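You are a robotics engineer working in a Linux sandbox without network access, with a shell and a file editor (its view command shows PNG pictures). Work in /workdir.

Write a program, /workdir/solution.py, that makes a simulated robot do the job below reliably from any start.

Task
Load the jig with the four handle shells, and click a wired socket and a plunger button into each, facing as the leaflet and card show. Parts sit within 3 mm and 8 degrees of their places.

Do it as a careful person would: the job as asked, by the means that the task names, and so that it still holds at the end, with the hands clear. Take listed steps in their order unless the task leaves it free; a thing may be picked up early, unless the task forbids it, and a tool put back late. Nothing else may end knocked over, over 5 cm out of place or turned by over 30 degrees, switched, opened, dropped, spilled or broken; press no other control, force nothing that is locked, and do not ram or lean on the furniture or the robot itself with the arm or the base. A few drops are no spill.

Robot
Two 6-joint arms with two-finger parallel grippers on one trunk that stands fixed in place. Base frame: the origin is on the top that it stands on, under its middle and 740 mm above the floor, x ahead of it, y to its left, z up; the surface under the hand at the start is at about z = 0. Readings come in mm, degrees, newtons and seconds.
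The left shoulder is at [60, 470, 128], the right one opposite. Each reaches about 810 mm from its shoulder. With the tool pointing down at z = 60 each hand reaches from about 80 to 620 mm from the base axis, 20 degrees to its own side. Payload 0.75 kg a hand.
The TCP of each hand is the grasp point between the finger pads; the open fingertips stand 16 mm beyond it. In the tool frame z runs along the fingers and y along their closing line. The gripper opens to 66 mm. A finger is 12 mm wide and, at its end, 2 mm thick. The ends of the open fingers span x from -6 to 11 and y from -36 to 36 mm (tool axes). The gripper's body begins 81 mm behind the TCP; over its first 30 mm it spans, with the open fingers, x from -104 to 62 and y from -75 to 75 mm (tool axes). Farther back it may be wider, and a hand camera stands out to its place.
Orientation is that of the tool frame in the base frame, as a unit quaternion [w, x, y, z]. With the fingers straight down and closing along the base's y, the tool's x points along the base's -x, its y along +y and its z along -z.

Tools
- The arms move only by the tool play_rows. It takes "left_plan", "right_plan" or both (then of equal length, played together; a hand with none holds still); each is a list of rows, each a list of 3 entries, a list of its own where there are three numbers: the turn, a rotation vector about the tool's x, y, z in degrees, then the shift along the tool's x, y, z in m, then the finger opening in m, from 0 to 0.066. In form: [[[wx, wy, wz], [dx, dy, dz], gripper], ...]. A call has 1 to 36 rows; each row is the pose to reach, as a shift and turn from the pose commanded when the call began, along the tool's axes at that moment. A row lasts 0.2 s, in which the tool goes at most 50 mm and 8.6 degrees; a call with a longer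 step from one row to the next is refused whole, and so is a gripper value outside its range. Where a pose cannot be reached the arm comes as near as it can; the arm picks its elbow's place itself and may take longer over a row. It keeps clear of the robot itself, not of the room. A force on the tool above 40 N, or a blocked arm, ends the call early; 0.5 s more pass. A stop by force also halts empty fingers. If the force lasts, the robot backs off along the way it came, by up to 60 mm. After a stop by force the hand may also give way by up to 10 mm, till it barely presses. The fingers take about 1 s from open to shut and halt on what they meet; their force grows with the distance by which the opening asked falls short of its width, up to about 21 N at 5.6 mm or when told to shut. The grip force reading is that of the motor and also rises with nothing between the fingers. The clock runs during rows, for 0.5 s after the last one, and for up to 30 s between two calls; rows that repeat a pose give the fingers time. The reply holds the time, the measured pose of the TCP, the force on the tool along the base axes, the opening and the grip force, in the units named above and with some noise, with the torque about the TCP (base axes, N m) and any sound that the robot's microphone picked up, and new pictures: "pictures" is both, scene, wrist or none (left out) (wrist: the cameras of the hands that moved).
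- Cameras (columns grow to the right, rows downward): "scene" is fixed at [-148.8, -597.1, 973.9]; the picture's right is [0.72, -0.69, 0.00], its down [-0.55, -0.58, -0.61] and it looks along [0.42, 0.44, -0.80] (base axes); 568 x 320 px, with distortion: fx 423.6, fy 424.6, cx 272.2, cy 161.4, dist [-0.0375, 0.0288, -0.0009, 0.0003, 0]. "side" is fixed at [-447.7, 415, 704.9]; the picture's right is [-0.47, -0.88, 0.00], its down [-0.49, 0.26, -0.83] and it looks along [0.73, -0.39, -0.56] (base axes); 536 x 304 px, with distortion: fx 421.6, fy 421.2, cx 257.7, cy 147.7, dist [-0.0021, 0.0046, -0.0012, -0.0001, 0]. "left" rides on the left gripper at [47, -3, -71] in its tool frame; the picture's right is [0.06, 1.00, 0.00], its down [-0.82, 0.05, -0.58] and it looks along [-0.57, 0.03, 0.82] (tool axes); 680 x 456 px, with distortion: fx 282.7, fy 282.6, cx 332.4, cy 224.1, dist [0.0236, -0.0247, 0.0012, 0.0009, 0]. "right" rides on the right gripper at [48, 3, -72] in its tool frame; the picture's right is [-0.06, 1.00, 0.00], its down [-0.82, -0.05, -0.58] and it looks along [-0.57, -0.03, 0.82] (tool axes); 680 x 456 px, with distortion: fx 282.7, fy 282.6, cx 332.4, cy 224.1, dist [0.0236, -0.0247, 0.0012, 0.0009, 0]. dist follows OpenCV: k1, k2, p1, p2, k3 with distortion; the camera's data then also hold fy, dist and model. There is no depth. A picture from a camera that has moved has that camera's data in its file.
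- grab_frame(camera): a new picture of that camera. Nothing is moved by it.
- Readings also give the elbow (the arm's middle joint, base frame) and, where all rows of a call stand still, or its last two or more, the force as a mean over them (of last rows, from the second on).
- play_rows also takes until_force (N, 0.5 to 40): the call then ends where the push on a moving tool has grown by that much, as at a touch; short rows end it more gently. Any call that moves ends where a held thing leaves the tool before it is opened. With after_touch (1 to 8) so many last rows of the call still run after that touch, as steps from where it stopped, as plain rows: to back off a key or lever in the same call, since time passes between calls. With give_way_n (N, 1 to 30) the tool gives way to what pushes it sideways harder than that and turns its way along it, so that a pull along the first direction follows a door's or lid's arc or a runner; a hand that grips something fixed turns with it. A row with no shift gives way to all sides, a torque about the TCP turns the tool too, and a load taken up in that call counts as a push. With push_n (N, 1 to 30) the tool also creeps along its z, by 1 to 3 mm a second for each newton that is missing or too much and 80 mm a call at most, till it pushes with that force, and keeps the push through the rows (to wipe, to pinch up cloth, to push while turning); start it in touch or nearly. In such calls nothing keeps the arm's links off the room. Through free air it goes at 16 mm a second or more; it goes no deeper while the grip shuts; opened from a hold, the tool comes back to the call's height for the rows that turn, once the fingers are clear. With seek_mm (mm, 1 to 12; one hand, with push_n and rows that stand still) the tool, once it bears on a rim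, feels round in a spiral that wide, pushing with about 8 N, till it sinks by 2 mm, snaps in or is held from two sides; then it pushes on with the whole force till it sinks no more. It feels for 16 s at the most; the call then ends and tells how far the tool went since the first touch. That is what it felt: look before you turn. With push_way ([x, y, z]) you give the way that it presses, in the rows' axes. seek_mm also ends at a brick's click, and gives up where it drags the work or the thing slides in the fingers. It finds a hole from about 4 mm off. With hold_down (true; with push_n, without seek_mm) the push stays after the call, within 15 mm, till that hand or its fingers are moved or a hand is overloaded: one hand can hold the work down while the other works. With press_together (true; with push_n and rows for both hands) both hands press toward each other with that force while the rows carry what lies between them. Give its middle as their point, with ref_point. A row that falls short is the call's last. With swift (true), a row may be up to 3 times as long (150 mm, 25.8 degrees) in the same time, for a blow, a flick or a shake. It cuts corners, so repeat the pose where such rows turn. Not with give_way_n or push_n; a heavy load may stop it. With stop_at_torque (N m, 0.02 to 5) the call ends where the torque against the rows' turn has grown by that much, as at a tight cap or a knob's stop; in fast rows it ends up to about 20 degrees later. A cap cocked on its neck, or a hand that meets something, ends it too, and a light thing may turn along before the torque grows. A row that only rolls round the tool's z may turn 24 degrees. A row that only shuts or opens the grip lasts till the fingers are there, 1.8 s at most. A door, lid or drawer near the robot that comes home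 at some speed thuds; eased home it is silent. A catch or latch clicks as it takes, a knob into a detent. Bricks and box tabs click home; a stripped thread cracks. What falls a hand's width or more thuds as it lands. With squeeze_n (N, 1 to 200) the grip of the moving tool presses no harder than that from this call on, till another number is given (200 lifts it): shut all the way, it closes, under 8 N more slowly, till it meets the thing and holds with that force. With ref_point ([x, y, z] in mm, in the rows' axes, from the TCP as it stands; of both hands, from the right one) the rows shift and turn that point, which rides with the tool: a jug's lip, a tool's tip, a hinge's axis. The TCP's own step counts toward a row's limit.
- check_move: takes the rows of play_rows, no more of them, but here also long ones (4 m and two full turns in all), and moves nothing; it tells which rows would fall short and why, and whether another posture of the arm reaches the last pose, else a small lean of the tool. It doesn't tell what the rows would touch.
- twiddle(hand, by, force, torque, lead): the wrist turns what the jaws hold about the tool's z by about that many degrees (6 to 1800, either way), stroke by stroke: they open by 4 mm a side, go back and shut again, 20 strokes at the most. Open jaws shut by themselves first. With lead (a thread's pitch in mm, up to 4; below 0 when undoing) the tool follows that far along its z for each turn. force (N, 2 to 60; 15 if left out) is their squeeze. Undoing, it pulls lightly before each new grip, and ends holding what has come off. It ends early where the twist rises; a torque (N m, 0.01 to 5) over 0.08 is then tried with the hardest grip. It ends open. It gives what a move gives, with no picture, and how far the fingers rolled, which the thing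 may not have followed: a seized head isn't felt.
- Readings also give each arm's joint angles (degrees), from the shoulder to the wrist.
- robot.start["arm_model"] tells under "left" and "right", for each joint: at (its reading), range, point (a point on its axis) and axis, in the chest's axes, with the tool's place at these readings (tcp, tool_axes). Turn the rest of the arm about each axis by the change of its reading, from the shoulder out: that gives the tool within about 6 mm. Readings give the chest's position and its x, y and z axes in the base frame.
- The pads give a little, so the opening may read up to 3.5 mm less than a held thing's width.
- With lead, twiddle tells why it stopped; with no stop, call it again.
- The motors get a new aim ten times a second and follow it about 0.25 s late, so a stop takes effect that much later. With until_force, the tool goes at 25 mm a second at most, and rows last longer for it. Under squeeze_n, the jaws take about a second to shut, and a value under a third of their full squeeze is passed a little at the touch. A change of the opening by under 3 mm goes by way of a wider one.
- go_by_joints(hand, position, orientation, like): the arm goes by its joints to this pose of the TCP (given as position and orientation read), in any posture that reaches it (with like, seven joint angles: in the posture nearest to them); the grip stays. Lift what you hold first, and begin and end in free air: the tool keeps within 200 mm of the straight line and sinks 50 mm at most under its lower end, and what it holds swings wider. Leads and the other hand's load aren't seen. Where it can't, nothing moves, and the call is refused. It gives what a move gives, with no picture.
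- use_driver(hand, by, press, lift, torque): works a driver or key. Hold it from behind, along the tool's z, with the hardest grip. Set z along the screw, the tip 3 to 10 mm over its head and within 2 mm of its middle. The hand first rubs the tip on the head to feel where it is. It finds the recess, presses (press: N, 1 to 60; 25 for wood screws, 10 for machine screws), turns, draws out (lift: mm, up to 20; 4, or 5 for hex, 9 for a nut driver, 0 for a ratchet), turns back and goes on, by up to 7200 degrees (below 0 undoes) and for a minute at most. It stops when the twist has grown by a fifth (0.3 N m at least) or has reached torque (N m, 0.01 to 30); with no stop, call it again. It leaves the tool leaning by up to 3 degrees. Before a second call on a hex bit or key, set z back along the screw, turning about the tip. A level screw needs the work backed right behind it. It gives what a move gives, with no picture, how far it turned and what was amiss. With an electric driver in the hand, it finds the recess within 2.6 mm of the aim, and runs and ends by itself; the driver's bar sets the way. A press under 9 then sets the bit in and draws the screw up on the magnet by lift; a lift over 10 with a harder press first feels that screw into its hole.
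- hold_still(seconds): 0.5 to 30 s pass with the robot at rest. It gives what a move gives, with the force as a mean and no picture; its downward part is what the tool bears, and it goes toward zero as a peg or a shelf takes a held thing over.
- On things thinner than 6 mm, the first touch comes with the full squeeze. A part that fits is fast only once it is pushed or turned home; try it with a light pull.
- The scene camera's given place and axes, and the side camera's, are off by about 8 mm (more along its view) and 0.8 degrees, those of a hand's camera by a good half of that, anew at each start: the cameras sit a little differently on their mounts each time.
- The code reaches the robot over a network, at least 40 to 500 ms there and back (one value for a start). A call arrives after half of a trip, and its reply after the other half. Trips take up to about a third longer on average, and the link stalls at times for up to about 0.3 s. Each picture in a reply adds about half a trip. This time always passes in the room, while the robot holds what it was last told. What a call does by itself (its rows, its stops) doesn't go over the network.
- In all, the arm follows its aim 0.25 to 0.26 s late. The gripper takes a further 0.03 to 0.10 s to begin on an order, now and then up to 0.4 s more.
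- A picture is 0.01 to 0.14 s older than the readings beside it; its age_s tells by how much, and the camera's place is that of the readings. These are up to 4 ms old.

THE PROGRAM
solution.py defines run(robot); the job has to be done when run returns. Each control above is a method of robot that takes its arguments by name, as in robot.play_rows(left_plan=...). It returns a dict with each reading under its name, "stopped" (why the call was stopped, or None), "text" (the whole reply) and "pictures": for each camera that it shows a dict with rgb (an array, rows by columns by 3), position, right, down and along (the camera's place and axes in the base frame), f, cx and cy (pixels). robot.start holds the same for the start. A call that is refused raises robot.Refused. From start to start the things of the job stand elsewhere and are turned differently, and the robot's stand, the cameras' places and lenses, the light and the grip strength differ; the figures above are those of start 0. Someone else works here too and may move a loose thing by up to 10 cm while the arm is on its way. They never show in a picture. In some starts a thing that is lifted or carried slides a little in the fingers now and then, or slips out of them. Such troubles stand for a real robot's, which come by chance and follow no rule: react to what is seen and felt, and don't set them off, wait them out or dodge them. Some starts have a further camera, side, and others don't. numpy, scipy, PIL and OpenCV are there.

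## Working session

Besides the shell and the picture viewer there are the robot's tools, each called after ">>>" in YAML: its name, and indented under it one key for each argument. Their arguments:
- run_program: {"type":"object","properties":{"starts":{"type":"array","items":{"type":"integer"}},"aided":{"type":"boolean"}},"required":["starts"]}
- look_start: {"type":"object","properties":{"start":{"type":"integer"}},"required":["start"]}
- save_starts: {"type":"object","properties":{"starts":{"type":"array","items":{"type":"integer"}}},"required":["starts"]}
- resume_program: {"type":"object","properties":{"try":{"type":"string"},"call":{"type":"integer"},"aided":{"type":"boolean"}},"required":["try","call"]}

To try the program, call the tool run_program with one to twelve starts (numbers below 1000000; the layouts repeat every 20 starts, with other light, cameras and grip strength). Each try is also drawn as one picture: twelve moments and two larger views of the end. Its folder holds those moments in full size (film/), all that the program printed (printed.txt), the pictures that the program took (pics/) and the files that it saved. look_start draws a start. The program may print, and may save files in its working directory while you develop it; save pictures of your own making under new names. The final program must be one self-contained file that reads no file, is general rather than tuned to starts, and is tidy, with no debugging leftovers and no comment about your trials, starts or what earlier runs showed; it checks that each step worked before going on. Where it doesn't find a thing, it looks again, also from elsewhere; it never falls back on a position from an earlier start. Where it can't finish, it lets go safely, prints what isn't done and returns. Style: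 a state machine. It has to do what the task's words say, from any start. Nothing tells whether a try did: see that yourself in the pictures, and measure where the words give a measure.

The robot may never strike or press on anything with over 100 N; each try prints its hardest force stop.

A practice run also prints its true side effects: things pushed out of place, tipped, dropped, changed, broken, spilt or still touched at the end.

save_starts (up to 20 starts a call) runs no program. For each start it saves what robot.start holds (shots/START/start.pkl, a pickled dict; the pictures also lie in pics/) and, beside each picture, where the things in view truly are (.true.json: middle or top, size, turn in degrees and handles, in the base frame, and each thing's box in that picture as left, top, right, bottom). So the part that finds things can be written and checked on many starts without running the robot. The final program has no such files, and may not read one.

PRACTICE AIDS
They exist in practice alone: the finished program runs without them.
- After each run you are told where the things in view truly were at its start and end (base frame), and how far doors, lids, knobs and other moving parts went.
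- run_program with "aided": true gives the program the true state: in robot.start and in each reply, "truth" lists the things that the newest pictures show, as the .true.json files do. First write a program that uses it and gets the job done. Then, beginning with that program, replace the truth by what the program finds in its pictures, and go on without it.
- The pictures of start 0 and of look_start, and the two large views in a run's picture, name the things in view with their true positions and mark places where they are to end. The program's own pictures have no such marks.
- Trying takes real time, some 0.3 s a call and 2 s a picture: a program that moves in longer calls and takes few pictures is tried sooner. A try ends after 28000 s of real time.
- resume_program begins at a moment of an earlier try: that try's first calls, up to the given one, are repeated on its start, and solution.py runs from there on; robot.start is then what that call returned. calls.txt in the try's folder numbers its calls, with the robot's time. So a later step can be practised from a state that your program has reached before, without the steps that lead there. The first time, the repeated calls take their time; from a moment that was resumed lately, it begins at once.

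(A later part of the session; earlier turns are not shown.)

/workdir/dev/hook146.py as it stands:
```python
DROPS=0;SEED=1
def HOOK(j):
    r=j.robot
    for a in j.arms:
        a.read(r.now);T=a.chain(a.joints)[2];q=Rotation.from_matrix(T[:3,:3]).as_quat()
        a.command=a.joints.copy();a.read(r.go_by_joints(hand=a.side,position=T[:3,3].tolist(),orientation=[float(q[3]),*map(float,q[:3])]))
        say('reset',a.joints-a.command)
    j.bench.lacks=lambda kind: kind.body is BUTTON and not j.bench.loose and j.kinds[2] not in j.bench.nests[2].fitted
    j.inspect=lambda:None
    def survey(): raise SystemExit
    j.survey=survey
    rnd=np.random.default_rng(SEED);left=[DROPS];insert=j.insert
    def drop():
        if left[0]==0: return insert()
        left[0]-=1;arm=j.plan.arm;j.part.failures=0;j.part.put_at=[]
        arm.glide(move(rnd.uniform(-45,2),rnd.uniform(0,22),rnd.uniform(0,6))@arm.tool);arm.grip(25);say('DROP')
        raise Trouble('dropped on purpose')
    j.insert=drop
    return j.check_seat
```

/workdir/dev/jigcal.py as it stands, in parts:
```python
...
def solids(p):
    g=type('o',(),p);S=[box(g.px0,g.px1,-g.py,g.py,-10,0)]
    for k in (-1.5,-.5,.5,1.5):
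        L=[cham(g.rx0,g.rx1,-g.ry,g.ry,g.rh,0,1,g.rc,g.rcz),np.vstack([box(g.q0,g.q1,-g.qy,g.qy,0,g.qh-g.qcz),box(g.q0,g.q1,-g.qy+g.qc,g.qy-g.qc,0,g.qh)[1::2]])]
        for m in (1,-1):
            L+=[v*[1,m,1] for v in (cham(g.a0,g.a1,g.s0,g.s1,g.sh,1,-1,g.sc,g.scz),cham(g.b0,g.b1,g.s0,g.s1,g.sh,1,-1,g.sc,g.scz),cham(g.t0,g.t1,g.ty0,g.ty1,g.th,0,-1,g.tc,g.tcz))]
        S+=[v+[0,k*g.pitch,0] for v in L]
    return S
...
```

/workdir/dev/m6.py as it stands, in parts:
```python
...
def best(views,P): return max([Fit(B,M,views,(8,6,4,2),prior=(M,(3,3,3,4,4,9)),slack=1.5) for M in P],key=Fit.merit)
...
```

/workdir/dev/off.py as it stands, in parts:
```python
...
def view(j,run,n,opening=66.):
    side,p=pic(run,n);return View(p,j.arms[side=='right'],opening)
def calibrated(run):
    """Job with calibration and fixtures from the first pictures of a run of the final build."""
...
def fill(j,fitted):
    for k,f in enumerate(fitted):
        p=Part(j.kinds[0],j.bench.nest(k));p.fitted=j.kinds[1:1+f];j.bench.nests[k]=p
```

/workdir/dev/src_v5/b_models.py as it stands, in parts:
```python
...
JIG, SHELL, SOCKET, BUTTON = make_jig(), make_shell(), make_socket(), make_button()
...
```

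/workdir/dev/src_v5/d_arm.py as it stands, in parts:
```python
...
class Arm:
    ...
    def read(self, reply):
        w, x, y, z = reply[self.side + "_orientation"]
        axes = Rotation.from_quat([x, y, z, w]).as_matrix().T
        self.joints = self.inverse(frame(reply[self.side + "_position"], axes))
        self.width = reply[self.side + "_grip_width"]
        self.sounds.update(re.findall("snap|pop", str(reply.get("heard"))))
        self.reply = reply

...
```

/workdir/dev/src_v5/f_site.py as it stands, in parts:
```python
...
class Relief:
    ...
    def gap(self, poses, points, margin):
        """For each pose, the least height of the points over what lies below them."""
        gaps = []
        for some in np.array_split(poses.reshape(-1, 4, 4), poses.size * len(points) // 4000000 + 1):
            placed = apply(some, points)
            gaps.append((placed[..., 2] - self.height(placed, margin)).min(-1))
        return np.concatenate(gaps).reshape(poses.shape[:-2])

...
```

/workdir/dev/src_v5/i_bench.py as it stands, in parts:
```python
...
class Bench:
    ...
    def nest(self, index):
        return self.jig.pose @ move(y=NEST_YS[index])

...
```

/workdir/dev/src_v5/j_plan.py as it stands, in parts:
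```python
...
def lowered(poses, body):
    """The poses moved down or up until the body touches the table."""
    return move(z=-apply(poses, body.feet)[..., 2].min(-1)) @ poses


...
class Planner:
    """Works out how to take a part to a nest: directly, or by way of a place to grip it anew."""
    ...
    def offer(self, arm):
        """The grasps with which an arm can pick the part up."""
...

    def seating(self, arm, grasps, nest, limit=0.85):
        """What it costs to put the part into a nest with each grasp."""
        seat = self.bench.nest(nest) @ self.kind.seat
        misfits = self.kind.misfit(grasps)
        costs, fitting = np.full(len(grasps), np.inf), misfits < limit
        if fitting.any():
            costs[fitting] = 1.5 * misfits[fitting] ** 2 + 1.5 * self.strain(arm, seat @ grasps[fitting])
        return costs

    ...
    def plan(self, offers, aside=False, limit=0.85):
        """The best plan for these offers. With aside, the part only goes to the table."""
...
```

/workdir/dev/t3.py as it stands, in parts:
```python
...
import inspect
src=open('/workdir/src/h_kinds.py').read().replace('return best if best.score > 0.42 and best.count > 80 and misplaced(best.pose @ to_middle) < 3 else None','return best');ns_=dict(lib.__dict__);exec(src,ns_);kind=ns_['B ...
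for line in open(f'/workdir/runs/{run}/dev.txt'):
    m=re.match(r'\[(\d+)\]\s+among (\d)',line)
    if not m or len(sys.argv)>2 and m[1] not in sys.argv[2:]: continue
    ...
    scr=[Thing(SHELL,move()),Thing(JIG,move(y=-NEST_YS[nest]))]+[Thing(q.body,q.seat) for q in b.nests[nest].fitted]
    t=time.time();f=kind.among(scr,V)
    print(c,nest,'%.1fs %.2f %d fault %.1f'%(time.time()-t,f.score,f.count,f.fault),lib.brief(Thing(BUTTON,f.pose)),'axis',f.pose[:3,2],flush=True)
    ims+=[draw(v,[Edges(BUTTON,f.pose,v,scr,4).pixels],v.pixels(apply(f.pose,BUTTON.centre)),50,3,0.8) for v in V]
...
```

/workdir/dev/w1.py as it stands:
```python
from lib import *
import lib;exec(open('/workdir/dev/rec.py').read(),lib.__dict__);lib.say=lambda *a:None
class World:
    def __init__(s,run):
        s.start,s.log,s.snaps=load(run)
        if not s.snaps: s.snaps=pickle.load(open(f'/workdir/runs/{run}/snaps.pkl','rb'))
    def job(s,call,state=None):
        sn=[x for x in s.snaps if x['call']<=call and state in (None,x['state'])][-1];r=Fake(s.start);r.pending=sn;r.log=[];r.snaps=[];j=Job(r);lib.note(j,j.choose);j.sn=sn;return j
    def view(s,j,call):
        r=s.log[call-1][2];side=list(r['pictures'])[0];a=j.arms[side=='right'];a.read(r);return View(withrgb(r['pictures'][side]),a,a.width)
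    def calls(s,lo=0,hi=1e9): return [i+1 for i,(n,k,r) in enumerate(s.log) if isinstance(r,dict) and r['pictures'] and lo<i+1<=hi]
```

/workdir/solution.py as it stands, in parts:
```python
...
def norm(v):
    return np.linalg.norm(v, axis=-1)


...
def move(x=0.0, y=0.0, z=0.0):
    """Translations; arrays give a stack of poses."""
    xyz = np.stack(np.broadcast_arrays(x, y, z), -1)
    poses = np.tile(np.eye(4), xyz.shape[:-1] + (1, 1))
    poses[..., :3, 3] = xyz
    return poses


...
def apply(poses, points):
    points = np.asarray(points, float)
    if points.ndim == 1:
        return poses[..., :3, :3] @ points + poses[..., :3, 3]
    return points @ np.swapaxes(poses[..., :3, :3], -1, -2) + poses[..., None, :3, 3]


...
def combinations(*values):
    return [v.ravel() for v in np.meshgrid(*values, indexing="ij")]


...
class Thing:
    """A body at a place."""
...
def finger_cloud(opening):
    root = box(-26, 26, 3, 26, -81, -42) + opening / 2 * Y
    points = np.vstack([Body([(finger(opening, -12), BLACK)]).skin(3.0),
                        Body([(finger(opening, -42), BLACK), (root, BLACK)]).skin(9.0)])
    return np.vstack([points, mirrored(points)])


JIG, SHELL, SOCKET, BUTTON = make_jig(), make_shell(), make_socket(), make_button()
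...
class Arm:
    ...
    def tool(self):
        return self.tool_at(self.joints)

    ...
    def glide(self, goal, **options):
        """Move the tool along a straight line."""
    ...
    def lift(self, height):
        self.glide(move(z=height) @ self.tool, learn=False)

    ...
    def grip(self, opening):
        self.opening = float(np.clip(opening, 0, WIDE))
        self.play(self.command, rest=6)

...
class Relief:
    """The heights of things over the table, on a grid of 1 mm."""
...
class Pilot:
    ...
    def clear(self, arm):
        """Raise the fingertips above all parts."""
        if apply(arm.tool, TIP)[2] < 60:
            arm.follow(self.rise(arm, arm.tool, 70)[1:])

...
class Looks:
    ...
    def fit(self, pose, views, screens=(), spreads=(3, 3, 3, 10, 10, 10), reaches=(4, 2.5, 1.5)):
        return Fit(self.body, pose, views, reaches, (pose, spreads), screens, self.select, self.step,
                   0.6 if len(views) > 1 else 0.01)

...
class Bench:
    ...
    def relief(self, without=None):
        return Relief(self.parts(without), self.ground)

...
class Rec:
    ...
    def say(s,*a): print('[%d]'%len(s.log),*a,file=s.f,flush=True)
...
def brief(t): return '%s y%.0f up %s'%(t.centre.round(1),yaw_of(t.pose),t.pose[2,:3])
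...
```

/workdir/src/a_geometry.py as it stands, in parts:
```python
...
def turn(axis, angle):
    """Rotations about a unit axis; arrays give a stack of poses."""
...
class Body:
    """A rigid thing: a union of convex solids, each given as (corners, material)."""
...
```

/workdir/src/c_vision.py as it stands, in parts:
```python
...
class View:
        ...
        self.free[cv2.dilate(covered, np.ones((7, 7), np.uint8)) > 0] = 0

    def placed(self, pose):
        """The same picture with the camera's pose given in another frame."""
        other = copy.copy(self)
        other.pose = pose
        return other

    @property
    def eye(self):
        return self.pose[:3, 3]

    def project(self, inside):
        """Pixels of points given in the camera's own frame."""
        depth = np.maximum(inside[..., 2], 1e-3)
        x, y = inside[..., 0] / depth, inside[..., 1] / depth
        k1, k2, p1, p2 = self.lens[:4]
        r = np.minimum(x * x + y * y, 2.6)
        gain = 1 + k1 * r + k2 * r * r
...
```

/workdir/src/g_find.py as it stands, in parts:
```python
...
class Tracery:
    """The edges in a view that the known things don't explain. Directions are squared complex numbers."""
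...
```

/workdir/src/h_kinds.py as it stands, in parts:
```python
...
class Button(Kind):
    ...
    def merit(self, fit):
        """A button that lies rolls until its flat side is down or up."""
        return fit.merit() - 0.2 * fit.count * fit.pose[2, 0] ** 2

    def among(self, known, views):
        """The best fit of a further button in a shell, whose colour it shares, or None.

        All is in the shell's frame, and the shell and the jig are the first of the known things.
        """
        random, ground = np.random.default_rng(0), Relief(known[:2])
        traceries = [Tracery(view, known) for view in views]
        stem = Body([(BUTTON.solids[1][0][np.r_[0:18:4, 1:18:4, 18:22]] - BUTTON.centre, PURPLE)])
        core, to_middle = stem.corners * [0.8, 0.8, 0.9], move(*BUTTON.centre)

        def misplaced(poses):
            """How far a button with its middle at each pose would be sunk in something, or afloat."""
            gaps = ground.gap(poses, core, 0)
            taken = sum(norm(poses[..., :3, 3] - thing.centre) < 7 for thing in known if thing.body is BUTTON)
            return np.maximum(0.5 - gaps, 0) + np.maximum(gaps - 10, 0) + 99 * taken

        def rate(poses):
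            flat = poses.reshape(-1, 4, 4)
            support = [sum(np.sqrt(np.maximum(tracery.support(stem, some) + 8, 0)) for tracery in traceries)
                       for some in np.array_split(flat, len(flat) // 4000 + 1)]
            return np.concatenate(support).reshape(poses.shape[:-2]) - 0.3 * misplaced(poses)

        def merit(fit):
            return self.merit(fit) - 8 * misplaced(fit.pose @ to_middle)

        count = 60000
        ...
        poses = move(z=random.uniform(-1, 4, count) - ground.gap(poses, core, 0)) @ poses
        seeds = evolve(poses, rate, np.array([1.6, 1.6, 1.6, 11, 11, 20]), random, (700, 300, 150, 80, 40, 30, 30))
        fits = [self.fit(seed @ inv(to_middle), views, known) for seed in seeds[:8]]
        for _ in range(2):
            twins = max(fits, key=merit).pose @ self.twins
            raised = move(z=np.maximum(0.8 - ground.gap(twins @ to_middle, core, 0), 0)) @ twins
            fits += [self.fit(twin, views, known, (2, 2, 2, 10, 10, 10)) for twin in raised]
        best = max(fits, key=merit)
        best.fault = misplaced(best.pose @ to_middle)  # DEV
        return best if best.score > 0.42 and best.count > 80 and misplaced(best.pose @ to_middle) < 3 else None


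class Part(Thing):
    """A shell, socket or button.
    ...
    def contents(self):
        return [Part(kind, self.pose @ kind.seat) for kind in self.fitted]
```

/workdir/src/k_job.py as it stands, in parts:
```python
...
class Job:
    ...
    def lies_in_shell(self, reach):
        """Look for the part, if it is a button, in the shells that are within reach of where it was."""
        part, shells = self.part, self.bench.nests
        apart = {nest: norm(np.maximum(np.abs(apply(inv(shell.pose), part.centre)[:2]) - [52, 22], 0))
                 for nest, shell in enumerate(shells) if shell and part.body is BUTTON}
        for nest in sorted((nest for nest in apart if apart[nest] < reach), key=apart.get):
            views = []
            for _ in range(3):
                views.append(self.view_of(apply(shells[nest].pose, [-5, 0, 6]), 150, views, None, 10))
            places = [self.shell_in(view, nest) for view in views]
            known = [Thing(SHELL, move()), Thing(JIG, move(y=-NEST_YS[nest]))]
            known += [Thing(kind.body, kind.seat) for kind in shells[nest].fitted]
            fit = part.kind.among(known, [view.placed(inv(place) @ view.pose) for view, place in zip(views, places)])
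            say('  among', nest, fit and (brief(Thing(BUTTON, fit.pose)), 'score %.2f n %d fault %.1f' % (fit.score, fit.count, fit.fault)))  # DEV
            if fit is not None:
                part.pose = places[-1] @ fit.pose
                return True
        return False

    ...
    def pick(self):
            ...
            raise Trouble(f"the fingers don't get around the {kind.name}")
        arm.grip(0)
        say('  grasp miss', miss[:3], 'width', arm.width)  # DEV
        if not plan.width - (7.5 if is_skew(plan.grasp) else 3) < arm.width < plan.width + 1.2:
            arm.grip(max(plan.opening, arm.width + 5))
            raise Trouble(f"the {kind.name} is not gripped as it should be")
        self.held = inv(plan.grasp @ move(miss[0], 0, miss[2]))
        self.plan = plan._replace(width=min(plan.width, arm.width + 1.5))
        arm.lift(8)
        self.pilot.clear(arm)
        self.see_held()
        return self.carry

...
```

View /workdir/v/m.png

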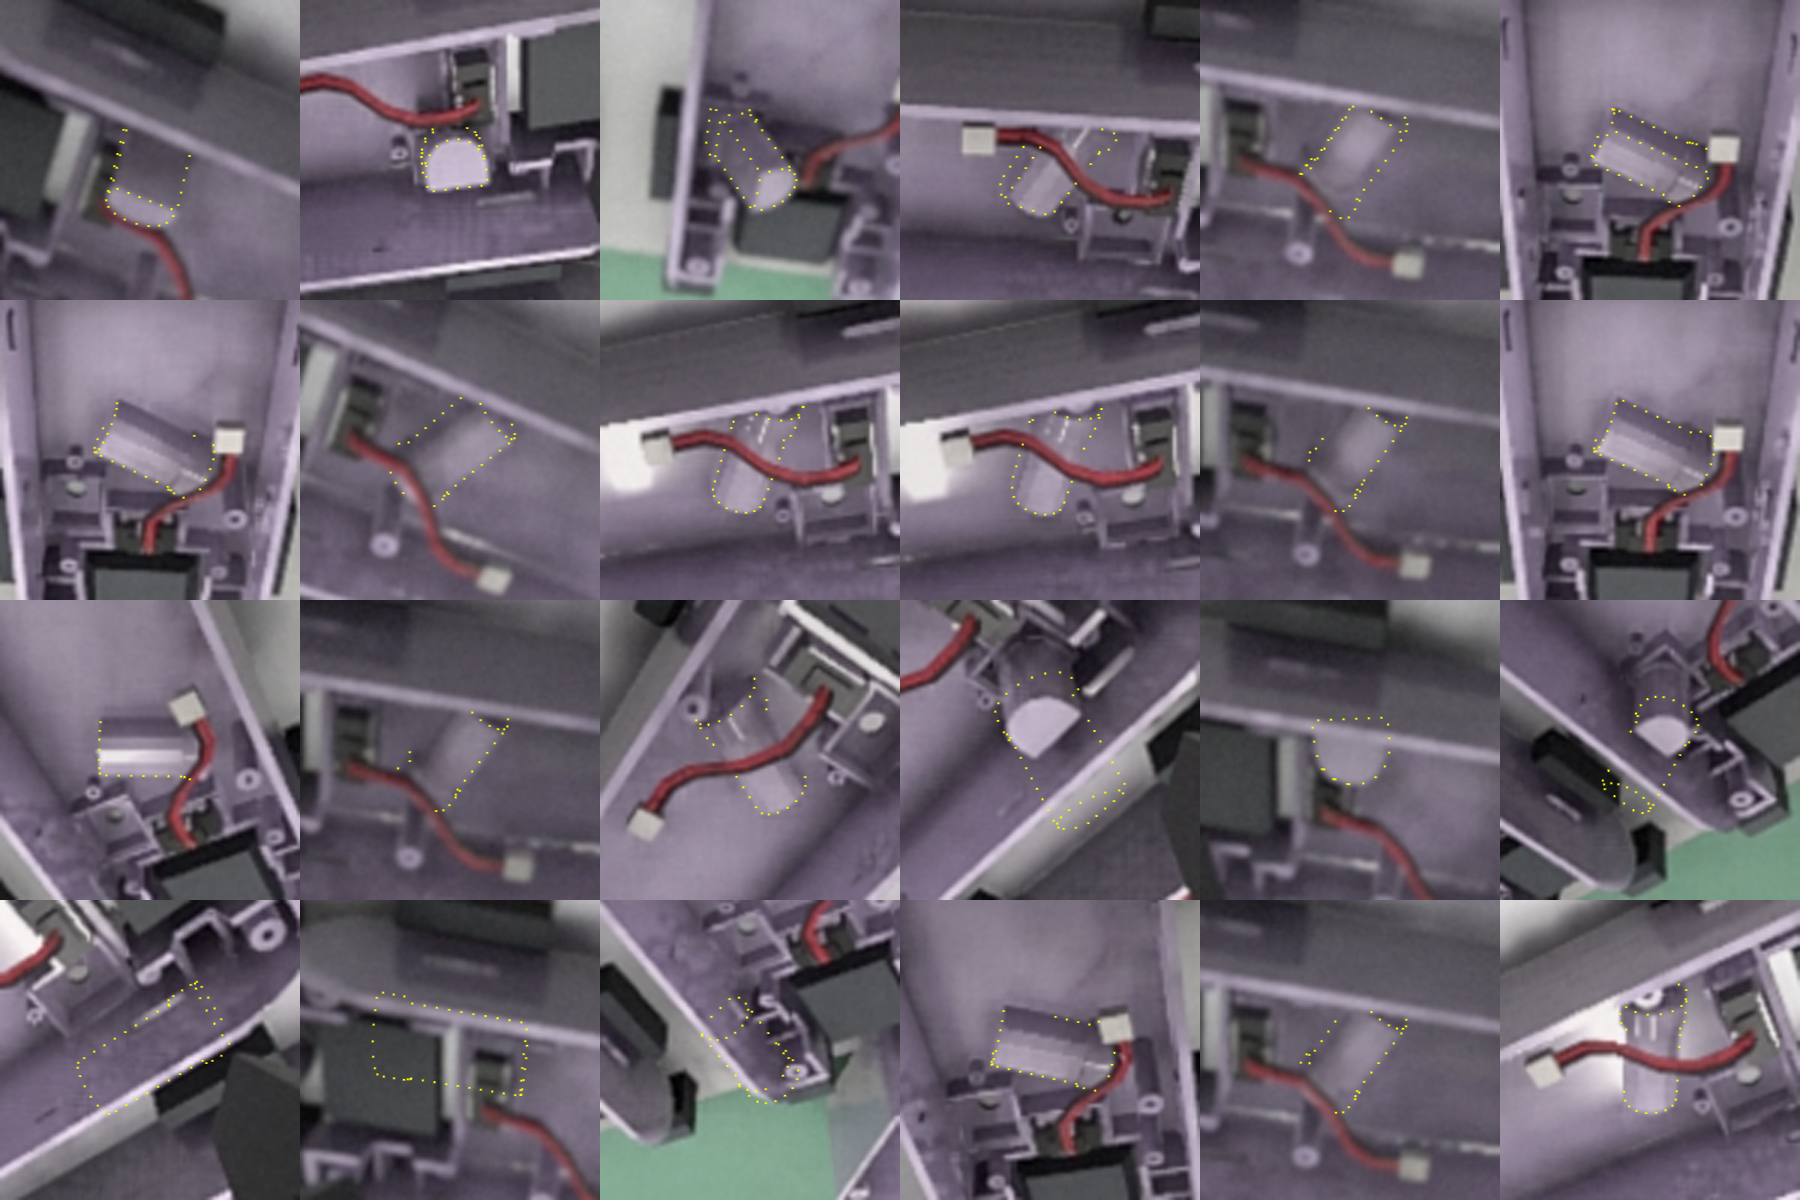

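```bash
cd /workdir && python - <<'E'
def sub(f,a,b):
    s=open(f).read(); assert s.count(a)==1,(f,a,s.count(a)); open(f,'w').write(s.replace(a,b))
f='src/h_kinds.py'
sub(f,'''            """How far a button with its middle at each pose would be sunk in something, or afloat."""
            gaps = ground.gap(poses, core, 0)
''','''            """How far a button with its middle at each pose would be sunk in something, or too high."""
''')
sub(f,'''            return np.maximum(0.5 - gaps, 0) + np.maximum(gaps - 10, 0) + 99 * taken
''','''            return np.maximum(0.5 - ground.gap(poses, core, 0), 0) + np.maximum(poses[..., 2, 3] - 17, 0) + 99 * taken
''')
sub(f,'''        traceries = [Tracery(view, known) for view in views]
''','''        traceries, views = [Tracery(view, known) for view in views], [view.brightened(2) for view in views]
''')
sub(f,'''  # DEV
        return best if''','''  # DEV
        best.rate = rate(best.pose @ to_middle), rate(seeds[0])  # DEV
        return best if''')
sub('src/c_vision.py','''    @property
    def eye(self):
''','''    def brightened(self, gain):
        """The same picture, in which faint edges count for more."""
        other = copy.copy(self)
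        other.image = self.image * gain
        return other

    @property
    def eye(self):
''')
sub('dev/t3.py',"'axis',f.pose[:3,2],","'axis',f.pose[:3,2],np.array(f.rate),")
E
cd dev; python t3.py 041_start146
```

```text
896 2 4.3s 0.59 168 fault 0.0 [19.6 -9.9 11.8] y-0 up [ 0.05 -0.5   0.87] axis [-0.04  0.5   0.87] [22.29 23.26]
934 2 4.0s 0.43 157 fault 0.6 [5.  1.4 4.7] y158 up [ 0.19 -0.98 -0.05] axis [-0.39 -0.92 -0.05] [17.42 18.08]
950 2 4.0s 0.35 171 fault 0.0 [3.7 2.  7.6] y163 up [ 0.14 -0.96 -0.26] axis [-0.32 -0.91 -0.26] [17.18 17.37]
966 2 4.0s 0.43 182 fault 0.0 [3.9 1.8 6.2] y156 up [ 0.17 -0.98 -0.05] axis [-0.41 -0.91 -0.05] [16.15 17.6 ]
1014 2 3.9s 0.42 175 fault 0.2 [7.8 0.1 5.7] y155 up [-0.06 -1.   -0.05] axis [-0.42 -0.91 -0.05] [16.61 18.87]
1030 3 4.0s 0.26 125 fault 0.0 [ 29.1 -15.   14.7] y-90 up [ 0.47 -0.88 -0.  ] axis [ 1.  0. -0.] [ 8.43 13.  ]
1114 1 3.7s 0.26 145 fault 0.0 [ 25.2 -14.5  13.9] y-84 up [-0.14  0.97 -0.22] axis [-0.97 -0.06 -0.22] [ 7.96 12.68]
1130 2 3.9s 0.60 118 fault 0.5 [6.5 0.6 5.6] y-25 up [-0.02  1.   -0.07] axis [-0.43 -0.9  -0.07] [18.16 19.92]
1146 2 3.7s 0.60 116 fault 0.6 [6.5 0.7 5.6] y-25 up [ 0.06  1.   -0.07] axis [-0.42 -0.9  -0.07] [17.18 20.33]
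1162 2 3.7s 0.57 119 fault 0.4 [6.3 0.7 5.8] y-25 up [ 0.04  1.   -0.08] axis [-0.43 -0.9  -0.08] [17.18 18.87]
1196 2 3.9s 0.54 123 fault 0.5 [8.6 0.8 5.8] y-23 up [-0.12  0.99 -0.05] axis [-0.4  -0.92 -0.05] [14.33 17.96]
1211 2 3.7s 0.42 182 fault 0.0 [ 8.3 -0.5  7.9] y-12 up [-0.34 -0.92  0.19] axis [0.27 0.94 0.19] [15.73 17.5 ]
```

```bash
cd /workdir && python - <<'E'
def sub(f,a,b):
    s=open(f).read(); assert s.count(a)==1,(f,a,s.count(a)); open(f,'w').write(s.replace(a,b))
f='src/h_kinds.py'
sub(f,'''            return self.merit(fit) - 8 * misplaced(fit.pose @ to_middle)
''','''            return self.merit(fit) / max(fit.count, 90) - 0.06 * misplaced(fit.pose @ to_middle)
''')
sub(f,'''        best.fault = misplaced(best.pose @ to_middle)  # DEV
        best.rate = rate(best.pose @ to_middle), rate(seeds[0])  # DEV
        return best if best.score > 0.42 and best.count > 80 and misplaced(best.pose @ to_middle) < 3 else None
''','''        say('  among', brief(Thing(BUTTON, best.pose)), 'score %.2f n %d fault %.1f merit %.2f' % (best.score, best.count, misplaced(best.pose @ to_middle), merit(best)))  # DEV
        return best if merit(best) > 0.01 and best.count > 70 else None
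''')
f='src/k_job.py'
s=open(f).read();a=s.index("            say('  among'");b=s.index('            if fit is not None:\n                part.pose = places')
s=s[:a]+"            say('  nest', nest, fit is not None)  # DEV\n"+s[b:];open(f,'w').write(s)
sub(f,'''        arm.lift(8)
        self.pilot.clear(arm)
''','''        if kind.body is BUTTON:
            for shift in planner.way_out(arm.tool, arm.width):
                arm.glide(move(*shift) @ arm.tool, learn=False)
        arm.lift(8)
        self.pilot.clear(arm)
''')
sub('src/j_plan.py','''    def seating(self, arm''','''    def way_out(self, tool, width):
        """The shifts that bring the part out from under the lead of a fitted socket, if it lies there."""
        sockets = Relief([inner for shell in self.bench.nests if shell
                          for inner in shell.contents() if inner.body is SOCKET])
        skin = apply(self.part.pose, self.kind.body.skin(2.5))
        if sockets.gap(move(), skin, 1) > -8:
            return []
        shifts = np.stack(combinations(np.arange(-24, 25, 3), np.arange(-15, 16, 3), 1.5), 1)
        ways = move(*np.moveaxis(shifts[:, None] * np.linspace(0.25, 1, 4)[:, None], -1, 0))
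        walls = Relief([shell.bare() for shell in self.bench.nests if shell])
        gaps = np.minimum(walls.gap(ways, skin, 0), self.relief.gap(ways @ tool, finger_cloud(round(width)), 0))
        costs = norm(shifts) / 3 - np.minimum(gaps, 0).sum(1) - np.minimum(sockets.gap(ways[:, -1], skin, 2), 0)
        say('  way out', shifts[costs.argmin()], costs.min())  # DEV
        return [shifts[costs.argmin()] / 2] * 2

    def seating(self, arm''')
sub('src/j_plan.py','''        walls = Relief([shell.bare() for shell in self.bench.nests if shell])
''','''        walls = Relief([shell for shell in self.bench.nests if shell])
''')
E
cd dev; python - <<'E'
s=open('t3.py').read()
s=s.replace("""src=open('/workdir/src/h_kinds.py').read().replace('return best if best.score > 0.42 and best.count > 80 and misplaced(best.pose @ to_middle) < 3 else None','return best');ns_=dict(lib.__dict__);""","""src=open('/workdir/src/h_kinds.py').read().replace('return best if merit','return best if 1 or merit');ns_=dict(lib.__dict__);ns_['say']=print;""")
a=s.index("    print(c,nest,");b=s.index("    ims+=")
s=s[:a]+s[b:];s=s.replace("t=time.time();f=","print(c,nest,end='');f=").replace(r"\s+among (\d)",r"\s+(?:among|nest) (\d)")
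open('t3.py','w').write(s)
s=open('hook146.py').read()
s=s.replace("arm.glide(move(rnd.uniform(-45,2),rnd.uniform(0,22),rnd.uniform(0,6))@arm.tool);arm.grip(25);say('DROP')","arm.glide(move(*SPOTS[left[0]],2)@arm.tool);arm.grip(25);say('DROP');j.part.pose=lowered(arm.tool@j.held,BUTTON);j.held=None")
s=s.replace("DROPS=0;SEED=1","SPOTS=[(-8,4),(-25,14),(-48,12)];DROPS=len(SPOTS);SEED=1")
s=s.replace("    j.inspect=lambda:None\n","    j.inspect=lambda:None;j.wanting=lambda kind:[2] if kind.body is BUTTON and kind not in j.bench.nests[2].fitted else []\n")
open('hook146.py','w').write(s)
E
python t3.py 041_start146; cd ..; dev/res.sh 038_start146 862 1400 && cat dev/hook146.py >> solution.py
```

```text
896 2  among [19.6 -9.9 11.8] y-0 up [ 0.05 -0.5   0.87] score 0.59 n 168 fault 0.0 merit 0.24
934 2  among [5.  1.4 4.7] y158 up [ 0.19 -0.98 -0.05] score 0.43 n 157 fault 0.6 merit 0.04
950 2  among [3.7 2.  7.6] y163 up [ 0.14 -0.96 -0.26] score 0.35 n 171 fault 0.0 merit -0.01
966 2  among [3.9 1.8 6.2] y156 up [ 0.17 -0.98 -0.05] score 0.43 n 182 fault 0.0 merit 0.07
1014 2  among [6.4 0.9 5.5] y158 up [-0.05  1.    0.08] score 0.45 n 111 fault 0.5 merit 0.07
1030 3  among [ 28.4 -15.2  17.1] y-100 up [-0.33  0.92  0.2 ] score 0.26 n 145 fault 0.2 merit -0.12
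1114 1  among [ 25.  -14.4  14. ] y-84 up [-0.14  0.96 -0.23] score 0.26 n 149 fault 0.0 merit -0.09
1130 2  among [6.5 0.6 5.6] y-25 up [-0.02  1.   -0.07] score 0.60 n 118 fault 0.5 merit 0.22
1146 2  among [6.5 0.6 5.5] y-25 up [-0.    1.   -0.06] score 0.59 n 112 fault 0.4 merit 0.22
1162 2  among [6.3 0.7 5.8] y-25 up [ 0.04  1.   -0.08] score 0.57 n 119 fault 0.4 merit 0.19
1196 2  among [8.6 0.8 5.8] y-23 up [-0.12  0.99 -0.05] score 0.54 n 123 fault 0.5 merit 0.16
1211 2  among [ 8.3 -0.5  7.9] y-12 up [-0.34 -0.92  0.19] score 0.42 n 182 fault 0.0 merit 0.05
2605 solution.py
```

>>> resume_program:
  try: "038_start146"
  call: 862

```text
start 146: the program ran to its end; ended at 1861 s after 232 calls; force stops 0; side effects: none; picture: runs/042_start146/film.png
truly, at the start (base frame, mm): handle shell middle [65.0, 103.0, 14.0], turned -178.0 degrees; handle shell middle [485.0, 258.0, 14.0], turned 125.0 degrees; handle shell middle [292.0, 134.0, 19.0], turned 2.0 degrees; handle shell middle [359.0, 235.0, 24.0], turned -92.0 degrees; wired socket middle [326.0, -229.0, 2.0], turned 148.0 degrees; plunger button middle [251.0, -226.0, 10.0], turned 60.0 degrees; wired socket middle [322.0, -94.0, 3.0], turned -143.0 degrees; plunger button middle [348.0, -78.0, 10.0], turned -94.0 degrees; wired socket middle [46.0, -334.0, 2.0], turned 36.0 degrees; plunger button middle [396.0, -289.0, 10.0], turned -102.0 degrees; wired socket middle [364.0, -193.0, 2.0], turned -27.0 degrees; plunger button middle [239.0, -400.0, 10.0], turned -40.0 degrees; leaflet middle [511.0, -45.0, 133.0], turned -90.0 degrees; narrow foam tray middle [257.0, 230.0, 8.0], turned -88.0 degrees; long parts block middle [232.0, -304.0, 14.0], turned -93.0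 degrees; detail card middle [559.0, -418.0, 133.0], turned -89.0 degrees
truly, at the end (base frame, mm): handle shell middle [216.0, -154.0, 24.0], turned 0.0 degrees; handle shell middle [216.0, 63.0, 24.0], turned 0.0 degrees; handle shell middle [217.0, -81.0, 24.0], turned 0.0 degrees; handle shell middle [216.0, -8.0, 24.0], turned 0.0 degrees; wired socket middle [227.0, -76.0, 20.0], turned -1.0 degrees; plunger button middle [218.0, -10.0, 16.0], turned 54.0 degrees; wired socket middle [226.0, 68.0, 20.0], turned -2.0 degrees; plunger button middle [236.0, 49.0, 21.0], turned 0.0 degrees; wired socket middle [226.0, -149.0, 20.0], turned -1.0 degrees; plunger button middle [396.0, -289.0, 10.0], turned -102.0 degrees; wired socket middle [225.0, -4.0, 20.0], turned 1.0 degrees; plunger button middle [239.0, -400.0, 10.0], turned -40.0 degrees; detail card middle [559.0, -418.0, 133.0], turned -89.0 degrees; long parts block middle [232.0, -304.0, 14.0], turned -93.0 degrees; narrow foam tray middle [257.0, 231.0, 8.0], turned -88.0 degrees
drop: dropped on purpose
drop: dropped on purpose
drop: dropped on purpose
pick: there is no way to handle a plunger button where it is
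pick: there is no way to handle a plunger button where it is
pick: there is no way to handle a plunger button where it is
pick: there is no way to handle a plunger button where it is
pick: there is no way to handle a plunger button where it is
pick: there is no way to handle a plunger button where it is
Not done: nest 1 has no plunger button; nest 2 has no plunger button; nest 3 has no plunger button
```

```bash
cd /workdir; d=$(ls -d runs/* | tail -1); echo $d; grep -v "jig\|  shell\|  at \|seated\|== choose\|== recover\|== carry\|  nest" $d/dev.txt | cut -c1-190 | head -130
```

```text
runs/042_start146
[863] reset [-0.   -0.02  0.04  0.   -0.02 -0.  ]
[864] reset [ 0.06  0.1   0.19  0.01 -0.03 -0.03]
[880] == look plunger button 2 None
[896]   among [19.6 -9.9 11.8] y1 up [ 0.03 -0.5   0.87] score 0.64 n 170 fault 0.0 merit 0.29
[896] == pick plunger button 2 None
[896]   plan left cost 3.5 w 9.2/18.7 tip [ 0.   0.2 14.1] back [0.   0.13 0.99] camx [ 0.   1.  -0.1] slant 37/8 -> nest 2 [242.3 -21.   21.4] y0 up [0. 0. 1.] ease 64.81
[903]   hover 0.79 n 54 [ 0.51  0.48 -0.29] [-0.26  0.63 -0.29]
[912]   grasp miss [-0.23 -0.48  0.12] width 8.2
[915]   held 0.56 0.56 n 43 w 8.2 [ 0.36 -0.3   0.14 -2.24 -0.28  0.05] tip [-0.29 -0.3  13.88]
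[917] == drop plunger button 2 left
[919] DROP
[919] TROUBLE dropped on purpose 
[920] == look plunger button 2 None
[936]   among [-28.6  -1.4  11.1] y6 up [-0.  0.  1.] score 0.56 n 204 fault 0.0 merit 0.21
[936] == pick plunger button 2 None
[936]   plan left cost 0.6 w 9.2/18.7 tip [ 0.   1.7 12.5] back [0.   0.26 0.97] camx [ 0.   1.  -0.3] slant 15/15 -> nest 2 [242.3 -21.   21.4] y0 up [0. 0. 1.] ease 74.09
[941]   hover 0.59 n 85 [-0.38  0.05  0.14] [-0.17 -0.24  0.22]
[952]   grasp miss [0.16 0.14 1.26] width 7.9
[955]   held 0.59 0.59 n 37 w 7.9 [ 0.23  0.12 -0.23 -1.34  0.07  0.07] tip [-0.24  1.09 11.5 ]
[957] == drop plunger button 2 left
[959] DROP
[959] TROUBLE dropped on purpose 
[960] == look plunger button 2 None
[976]   among [-5.8  1.3 11.2] y-1 up [0.03 0.02 1.  ] score 0.63 n 194 fault 0.0 merit 0.28
[976] == pick plunger button 2 None
[976]   plan left cost 2.4 w 9.2/15.2 tip [ 0.  -1.  14.2] back [0.   0.26 0.97] camx [ 0.   1.  -0.3] slant 14/15 -> nest 2 [242.3 -21.   21.4] y0 up [0. 0. 1.] ease 73.22
[981]   hover 0.61 n 73 [0.08 0.08 0.23] [-0.22  0.27  0.09]
[987]   grasp miss [-0.73  0.08 -0.49] width 8.2
[990]   held 0.54 0.54 n 58 w 8.2 [-0.3  -0.64 -0.44 -0.72  0.13 -0.07] tip [ 0.26 -1.12 15.33]
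[992] == drop plunger button 2 left
[994] DROP
[994] TROUBLE dropped on purpose 
[995] == look plunger button 2 None
[1011]   among [ 0.9 -1.8  5.3] y54 up [-0.34 -0.94 -0.01] score 0.67 n 183 fault 0.1 merit 0.29
[1011] == pick plunger button 2 None
[1011] TROUBLE there is no way to handle a plunger button where it is 
[1011] == look plunger button 2 None
[1027]   among [1.1 1.2 8.8] y57 up [ 0.26 -0.96 -0.05] score 0.44 n 194 fault 0.0 merit 0.08
[1027] == pick plunger button 2 None
[1027] TROUBLE there is no way to handle a plunger button where it is 
[1027] == look plunger button 2 None
[1043]   among [ 0.9 -1.9  5.3] y55 up [-0.34 -0.94 -0.  ] score 0.73 n 166 fault 0.0 merit 0.36
[1043] == pick plunger button 2 None
[1043] TROUBLE there is no way to handle a plunger button where it is 
[1043] == look plunger button 2 None
[1059]   among [1.2 1.1 8.8] y-126 up [-0.37 -0.93  0.05] score 0.44 n 193 fault 0.0 merit 0.07
[1059] == pick plunger button 2 None
[1059] TROUBLE there is no way to handle a plunger button where it is 
[1059] == look plunger button 2 None
[1075]   among [ 0.9 -1.8  5.3] y54 up [-0.34 -0.94 -0.02] score 0.70 n 173 fault 0.1 merit 0.32
[1075] == pick plunger button 2 None
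[1075] TROUBLE there is no way to handle a plunger button where it is 
[1075] == look plunger button 2 None
[1091]   among [1.2 1.1 8.9] y57 up [ 0.31 -0.95 -0.04] score 0.47 n 195 fault 0.0 merit 0.10
[1091] == pick plunger button 2 None
[1091] TROUBLE there is no way to handle a plunger button where it is 
[1091] == <lambda> None 2 None
[1094] rss 223 cpu 43.311558479
```

```bash
cd /workdir/dev && cat > t4.py <<'E'
from off import *
j=calibrated('038_start146');fill(j,[1,1,1,2]);b=j.bench;kind=j.kinds[2];N=b.nest(2);rnd=np.random.default_rng(0)
walls=Relief([Thing(SHELL,move()),Thing(Body(SOCKET.solids[:4]),j.kinds[1].seat)])
def lying(x,y,yaw,up): 
    p=move(x,y)@turn(Z,yaw)@turn(X,90*up)@move(*-BUTTON.centre);return move(z=1.8)@lowered(p,BUTTON)
cases=[(0.9,-1.8,54,-1),(6.5,0.6,-25,1)]
while len(cases)<int(sys.argv[1]):
    c=(rnd.uniform(-40,10),rnd.uniform(-15,15),rnd.uniform(0,360),rnd.choice([-1,1]))
    if walls.gap(lying(*c),BUTTON.skin(2.5),0)>-0.3: cases.append(c)
for c in cases:
    out=[]
    for f in (0,1,3):
        p=Part(kind,N@lying(*c));p.failures=f;b.loose=[p];P=Planner(b,j.pilot,p,2);O=[P.offer(a) for a in j.arms];t=time.time()
        try: pl=P.plan(O);out.append('f%d n%d cost %.1f op %.0f way %s'%(f,sum(len(o.costs) for o in O),pl.cost,pl.opening,np.round(P.way_out(p.pose@pl.grasp,8)[:1],1).tolist()));break
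        except Trouble: out.append('f%d n%d none'%(f,sum(len(o.costs) for o in O)))
    print(np.round(c),*out,flush=True)
E
python t4.py 20
```

```text
[ 1. -2. 54. -1.] f0 n0 none f1 n0 none f3 n0 none
[  6.   1. -25.   1.] f0 n0 none f1 n0 none f3 n0 none
[-8. -7. 15. -1.] f0 n96 cost 17.4 op 19 way []
[ -4.   1. 337.  -1.] f0 n4 cost 18.0 op 19 way [[-4.5, -1.5, 0.8]]
[-25.  -2.  10.   1.] f0 n131 cost 17.6 op 19 way []
[-34.   5. 233.  -1.] f0 n0 none f1 n6 cost 19.5 op 15 way []
[ -6.   5. 248.   1.] f0 n0 none f1 n0 none f3 n0 none
[-33.   7. 189.  -1.] f0 n0 none f1 n32 cost 19.4 op 15 way []
[-24.  -0. 320.  -1.] f0 n14 cost 18.5 op 15 way []
[-22.   2. 116.   1.] f0 n0 none f1 n0 none f3 n4 cost 24.0 op 15 way []
[-10.  -5. 141.  -1.] f0 n2 cost 19.3 op 15 way []
[-29.   4.  30.   1.] f0 n4 cost 19.0 op 15 way []
[ 2.  9. 86.  1.] f0 n0 none f1 n0 none f3 n0 none
[-37.  -5.  54.   1.] f0 n0 none f1 n0 none f3 n0 none
[-17.   9.  83.   1.] f0 n0 none f1 n0 none f3 n0 none
[-11.  -6. 242.   1.] f0 n0 none f1 n0 none f3 n0 none
[-15.  -2. 223.   1.] f0 n0 none f1 n0 none f3 n10 cost 23.8 op 15 way []
[-15.   1. 283.   1.] f0 n0 none f1 n0 none f3 n53 cost 21.3 op 15 way []
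[-19.   7. 256.   1.] f0 n3 cost 19.6 op 29 way []
[-34.   7. 334.   1.] f0 n0 none f1 n0 none f3 n0 none
```

```bash
cd /workdir && ls src && cat build.sh && wc -l src/* && awk 'length>120 {print FILENAME": "FNR": "length}' src/*
```

```text
a_geometry.py
b_models.py
c_vision.py
d_arm.py
e_rig.py
f_site.py
g_find.py
h_kinds.py
i_bench.py
j_plan.py
k_job.py
#!/bin/bash
# ./build.sh dev | final
cd /workdir
if [ "$1" = final ]; then cat src/[a-y]_*.py | grep -v '# DEV$' > solution.py; else cat src/[a-y]_*.py dev/rec.py > solution.py; fi
python -m py_compile solution.py && rm -rf __pycache__ && wc -l solution.py
   187 src/a_geometry.py
   133 src/b_models.py
   270 src/c_vision.py
   219 src/d_arm.py
   163 src/e_rig.py
   164 src/f_site.py
   194 src/g_find.py
   201 src/h_kinds.py
   137 src/i_bench.py
   255 src/j_plan.py
   626 src/k_job.py
  2549 total
src/h_kinds.py: 182: 177
src/k_job.py: 97: 123
src/k_job.py: 207: 165
src/k_job.py: 270: 186
src/k_job.py: 281: 135
src/k_job.py: 328: 154
src/k_job.py: 515: 136
src/k_job.py: 518: 132
```

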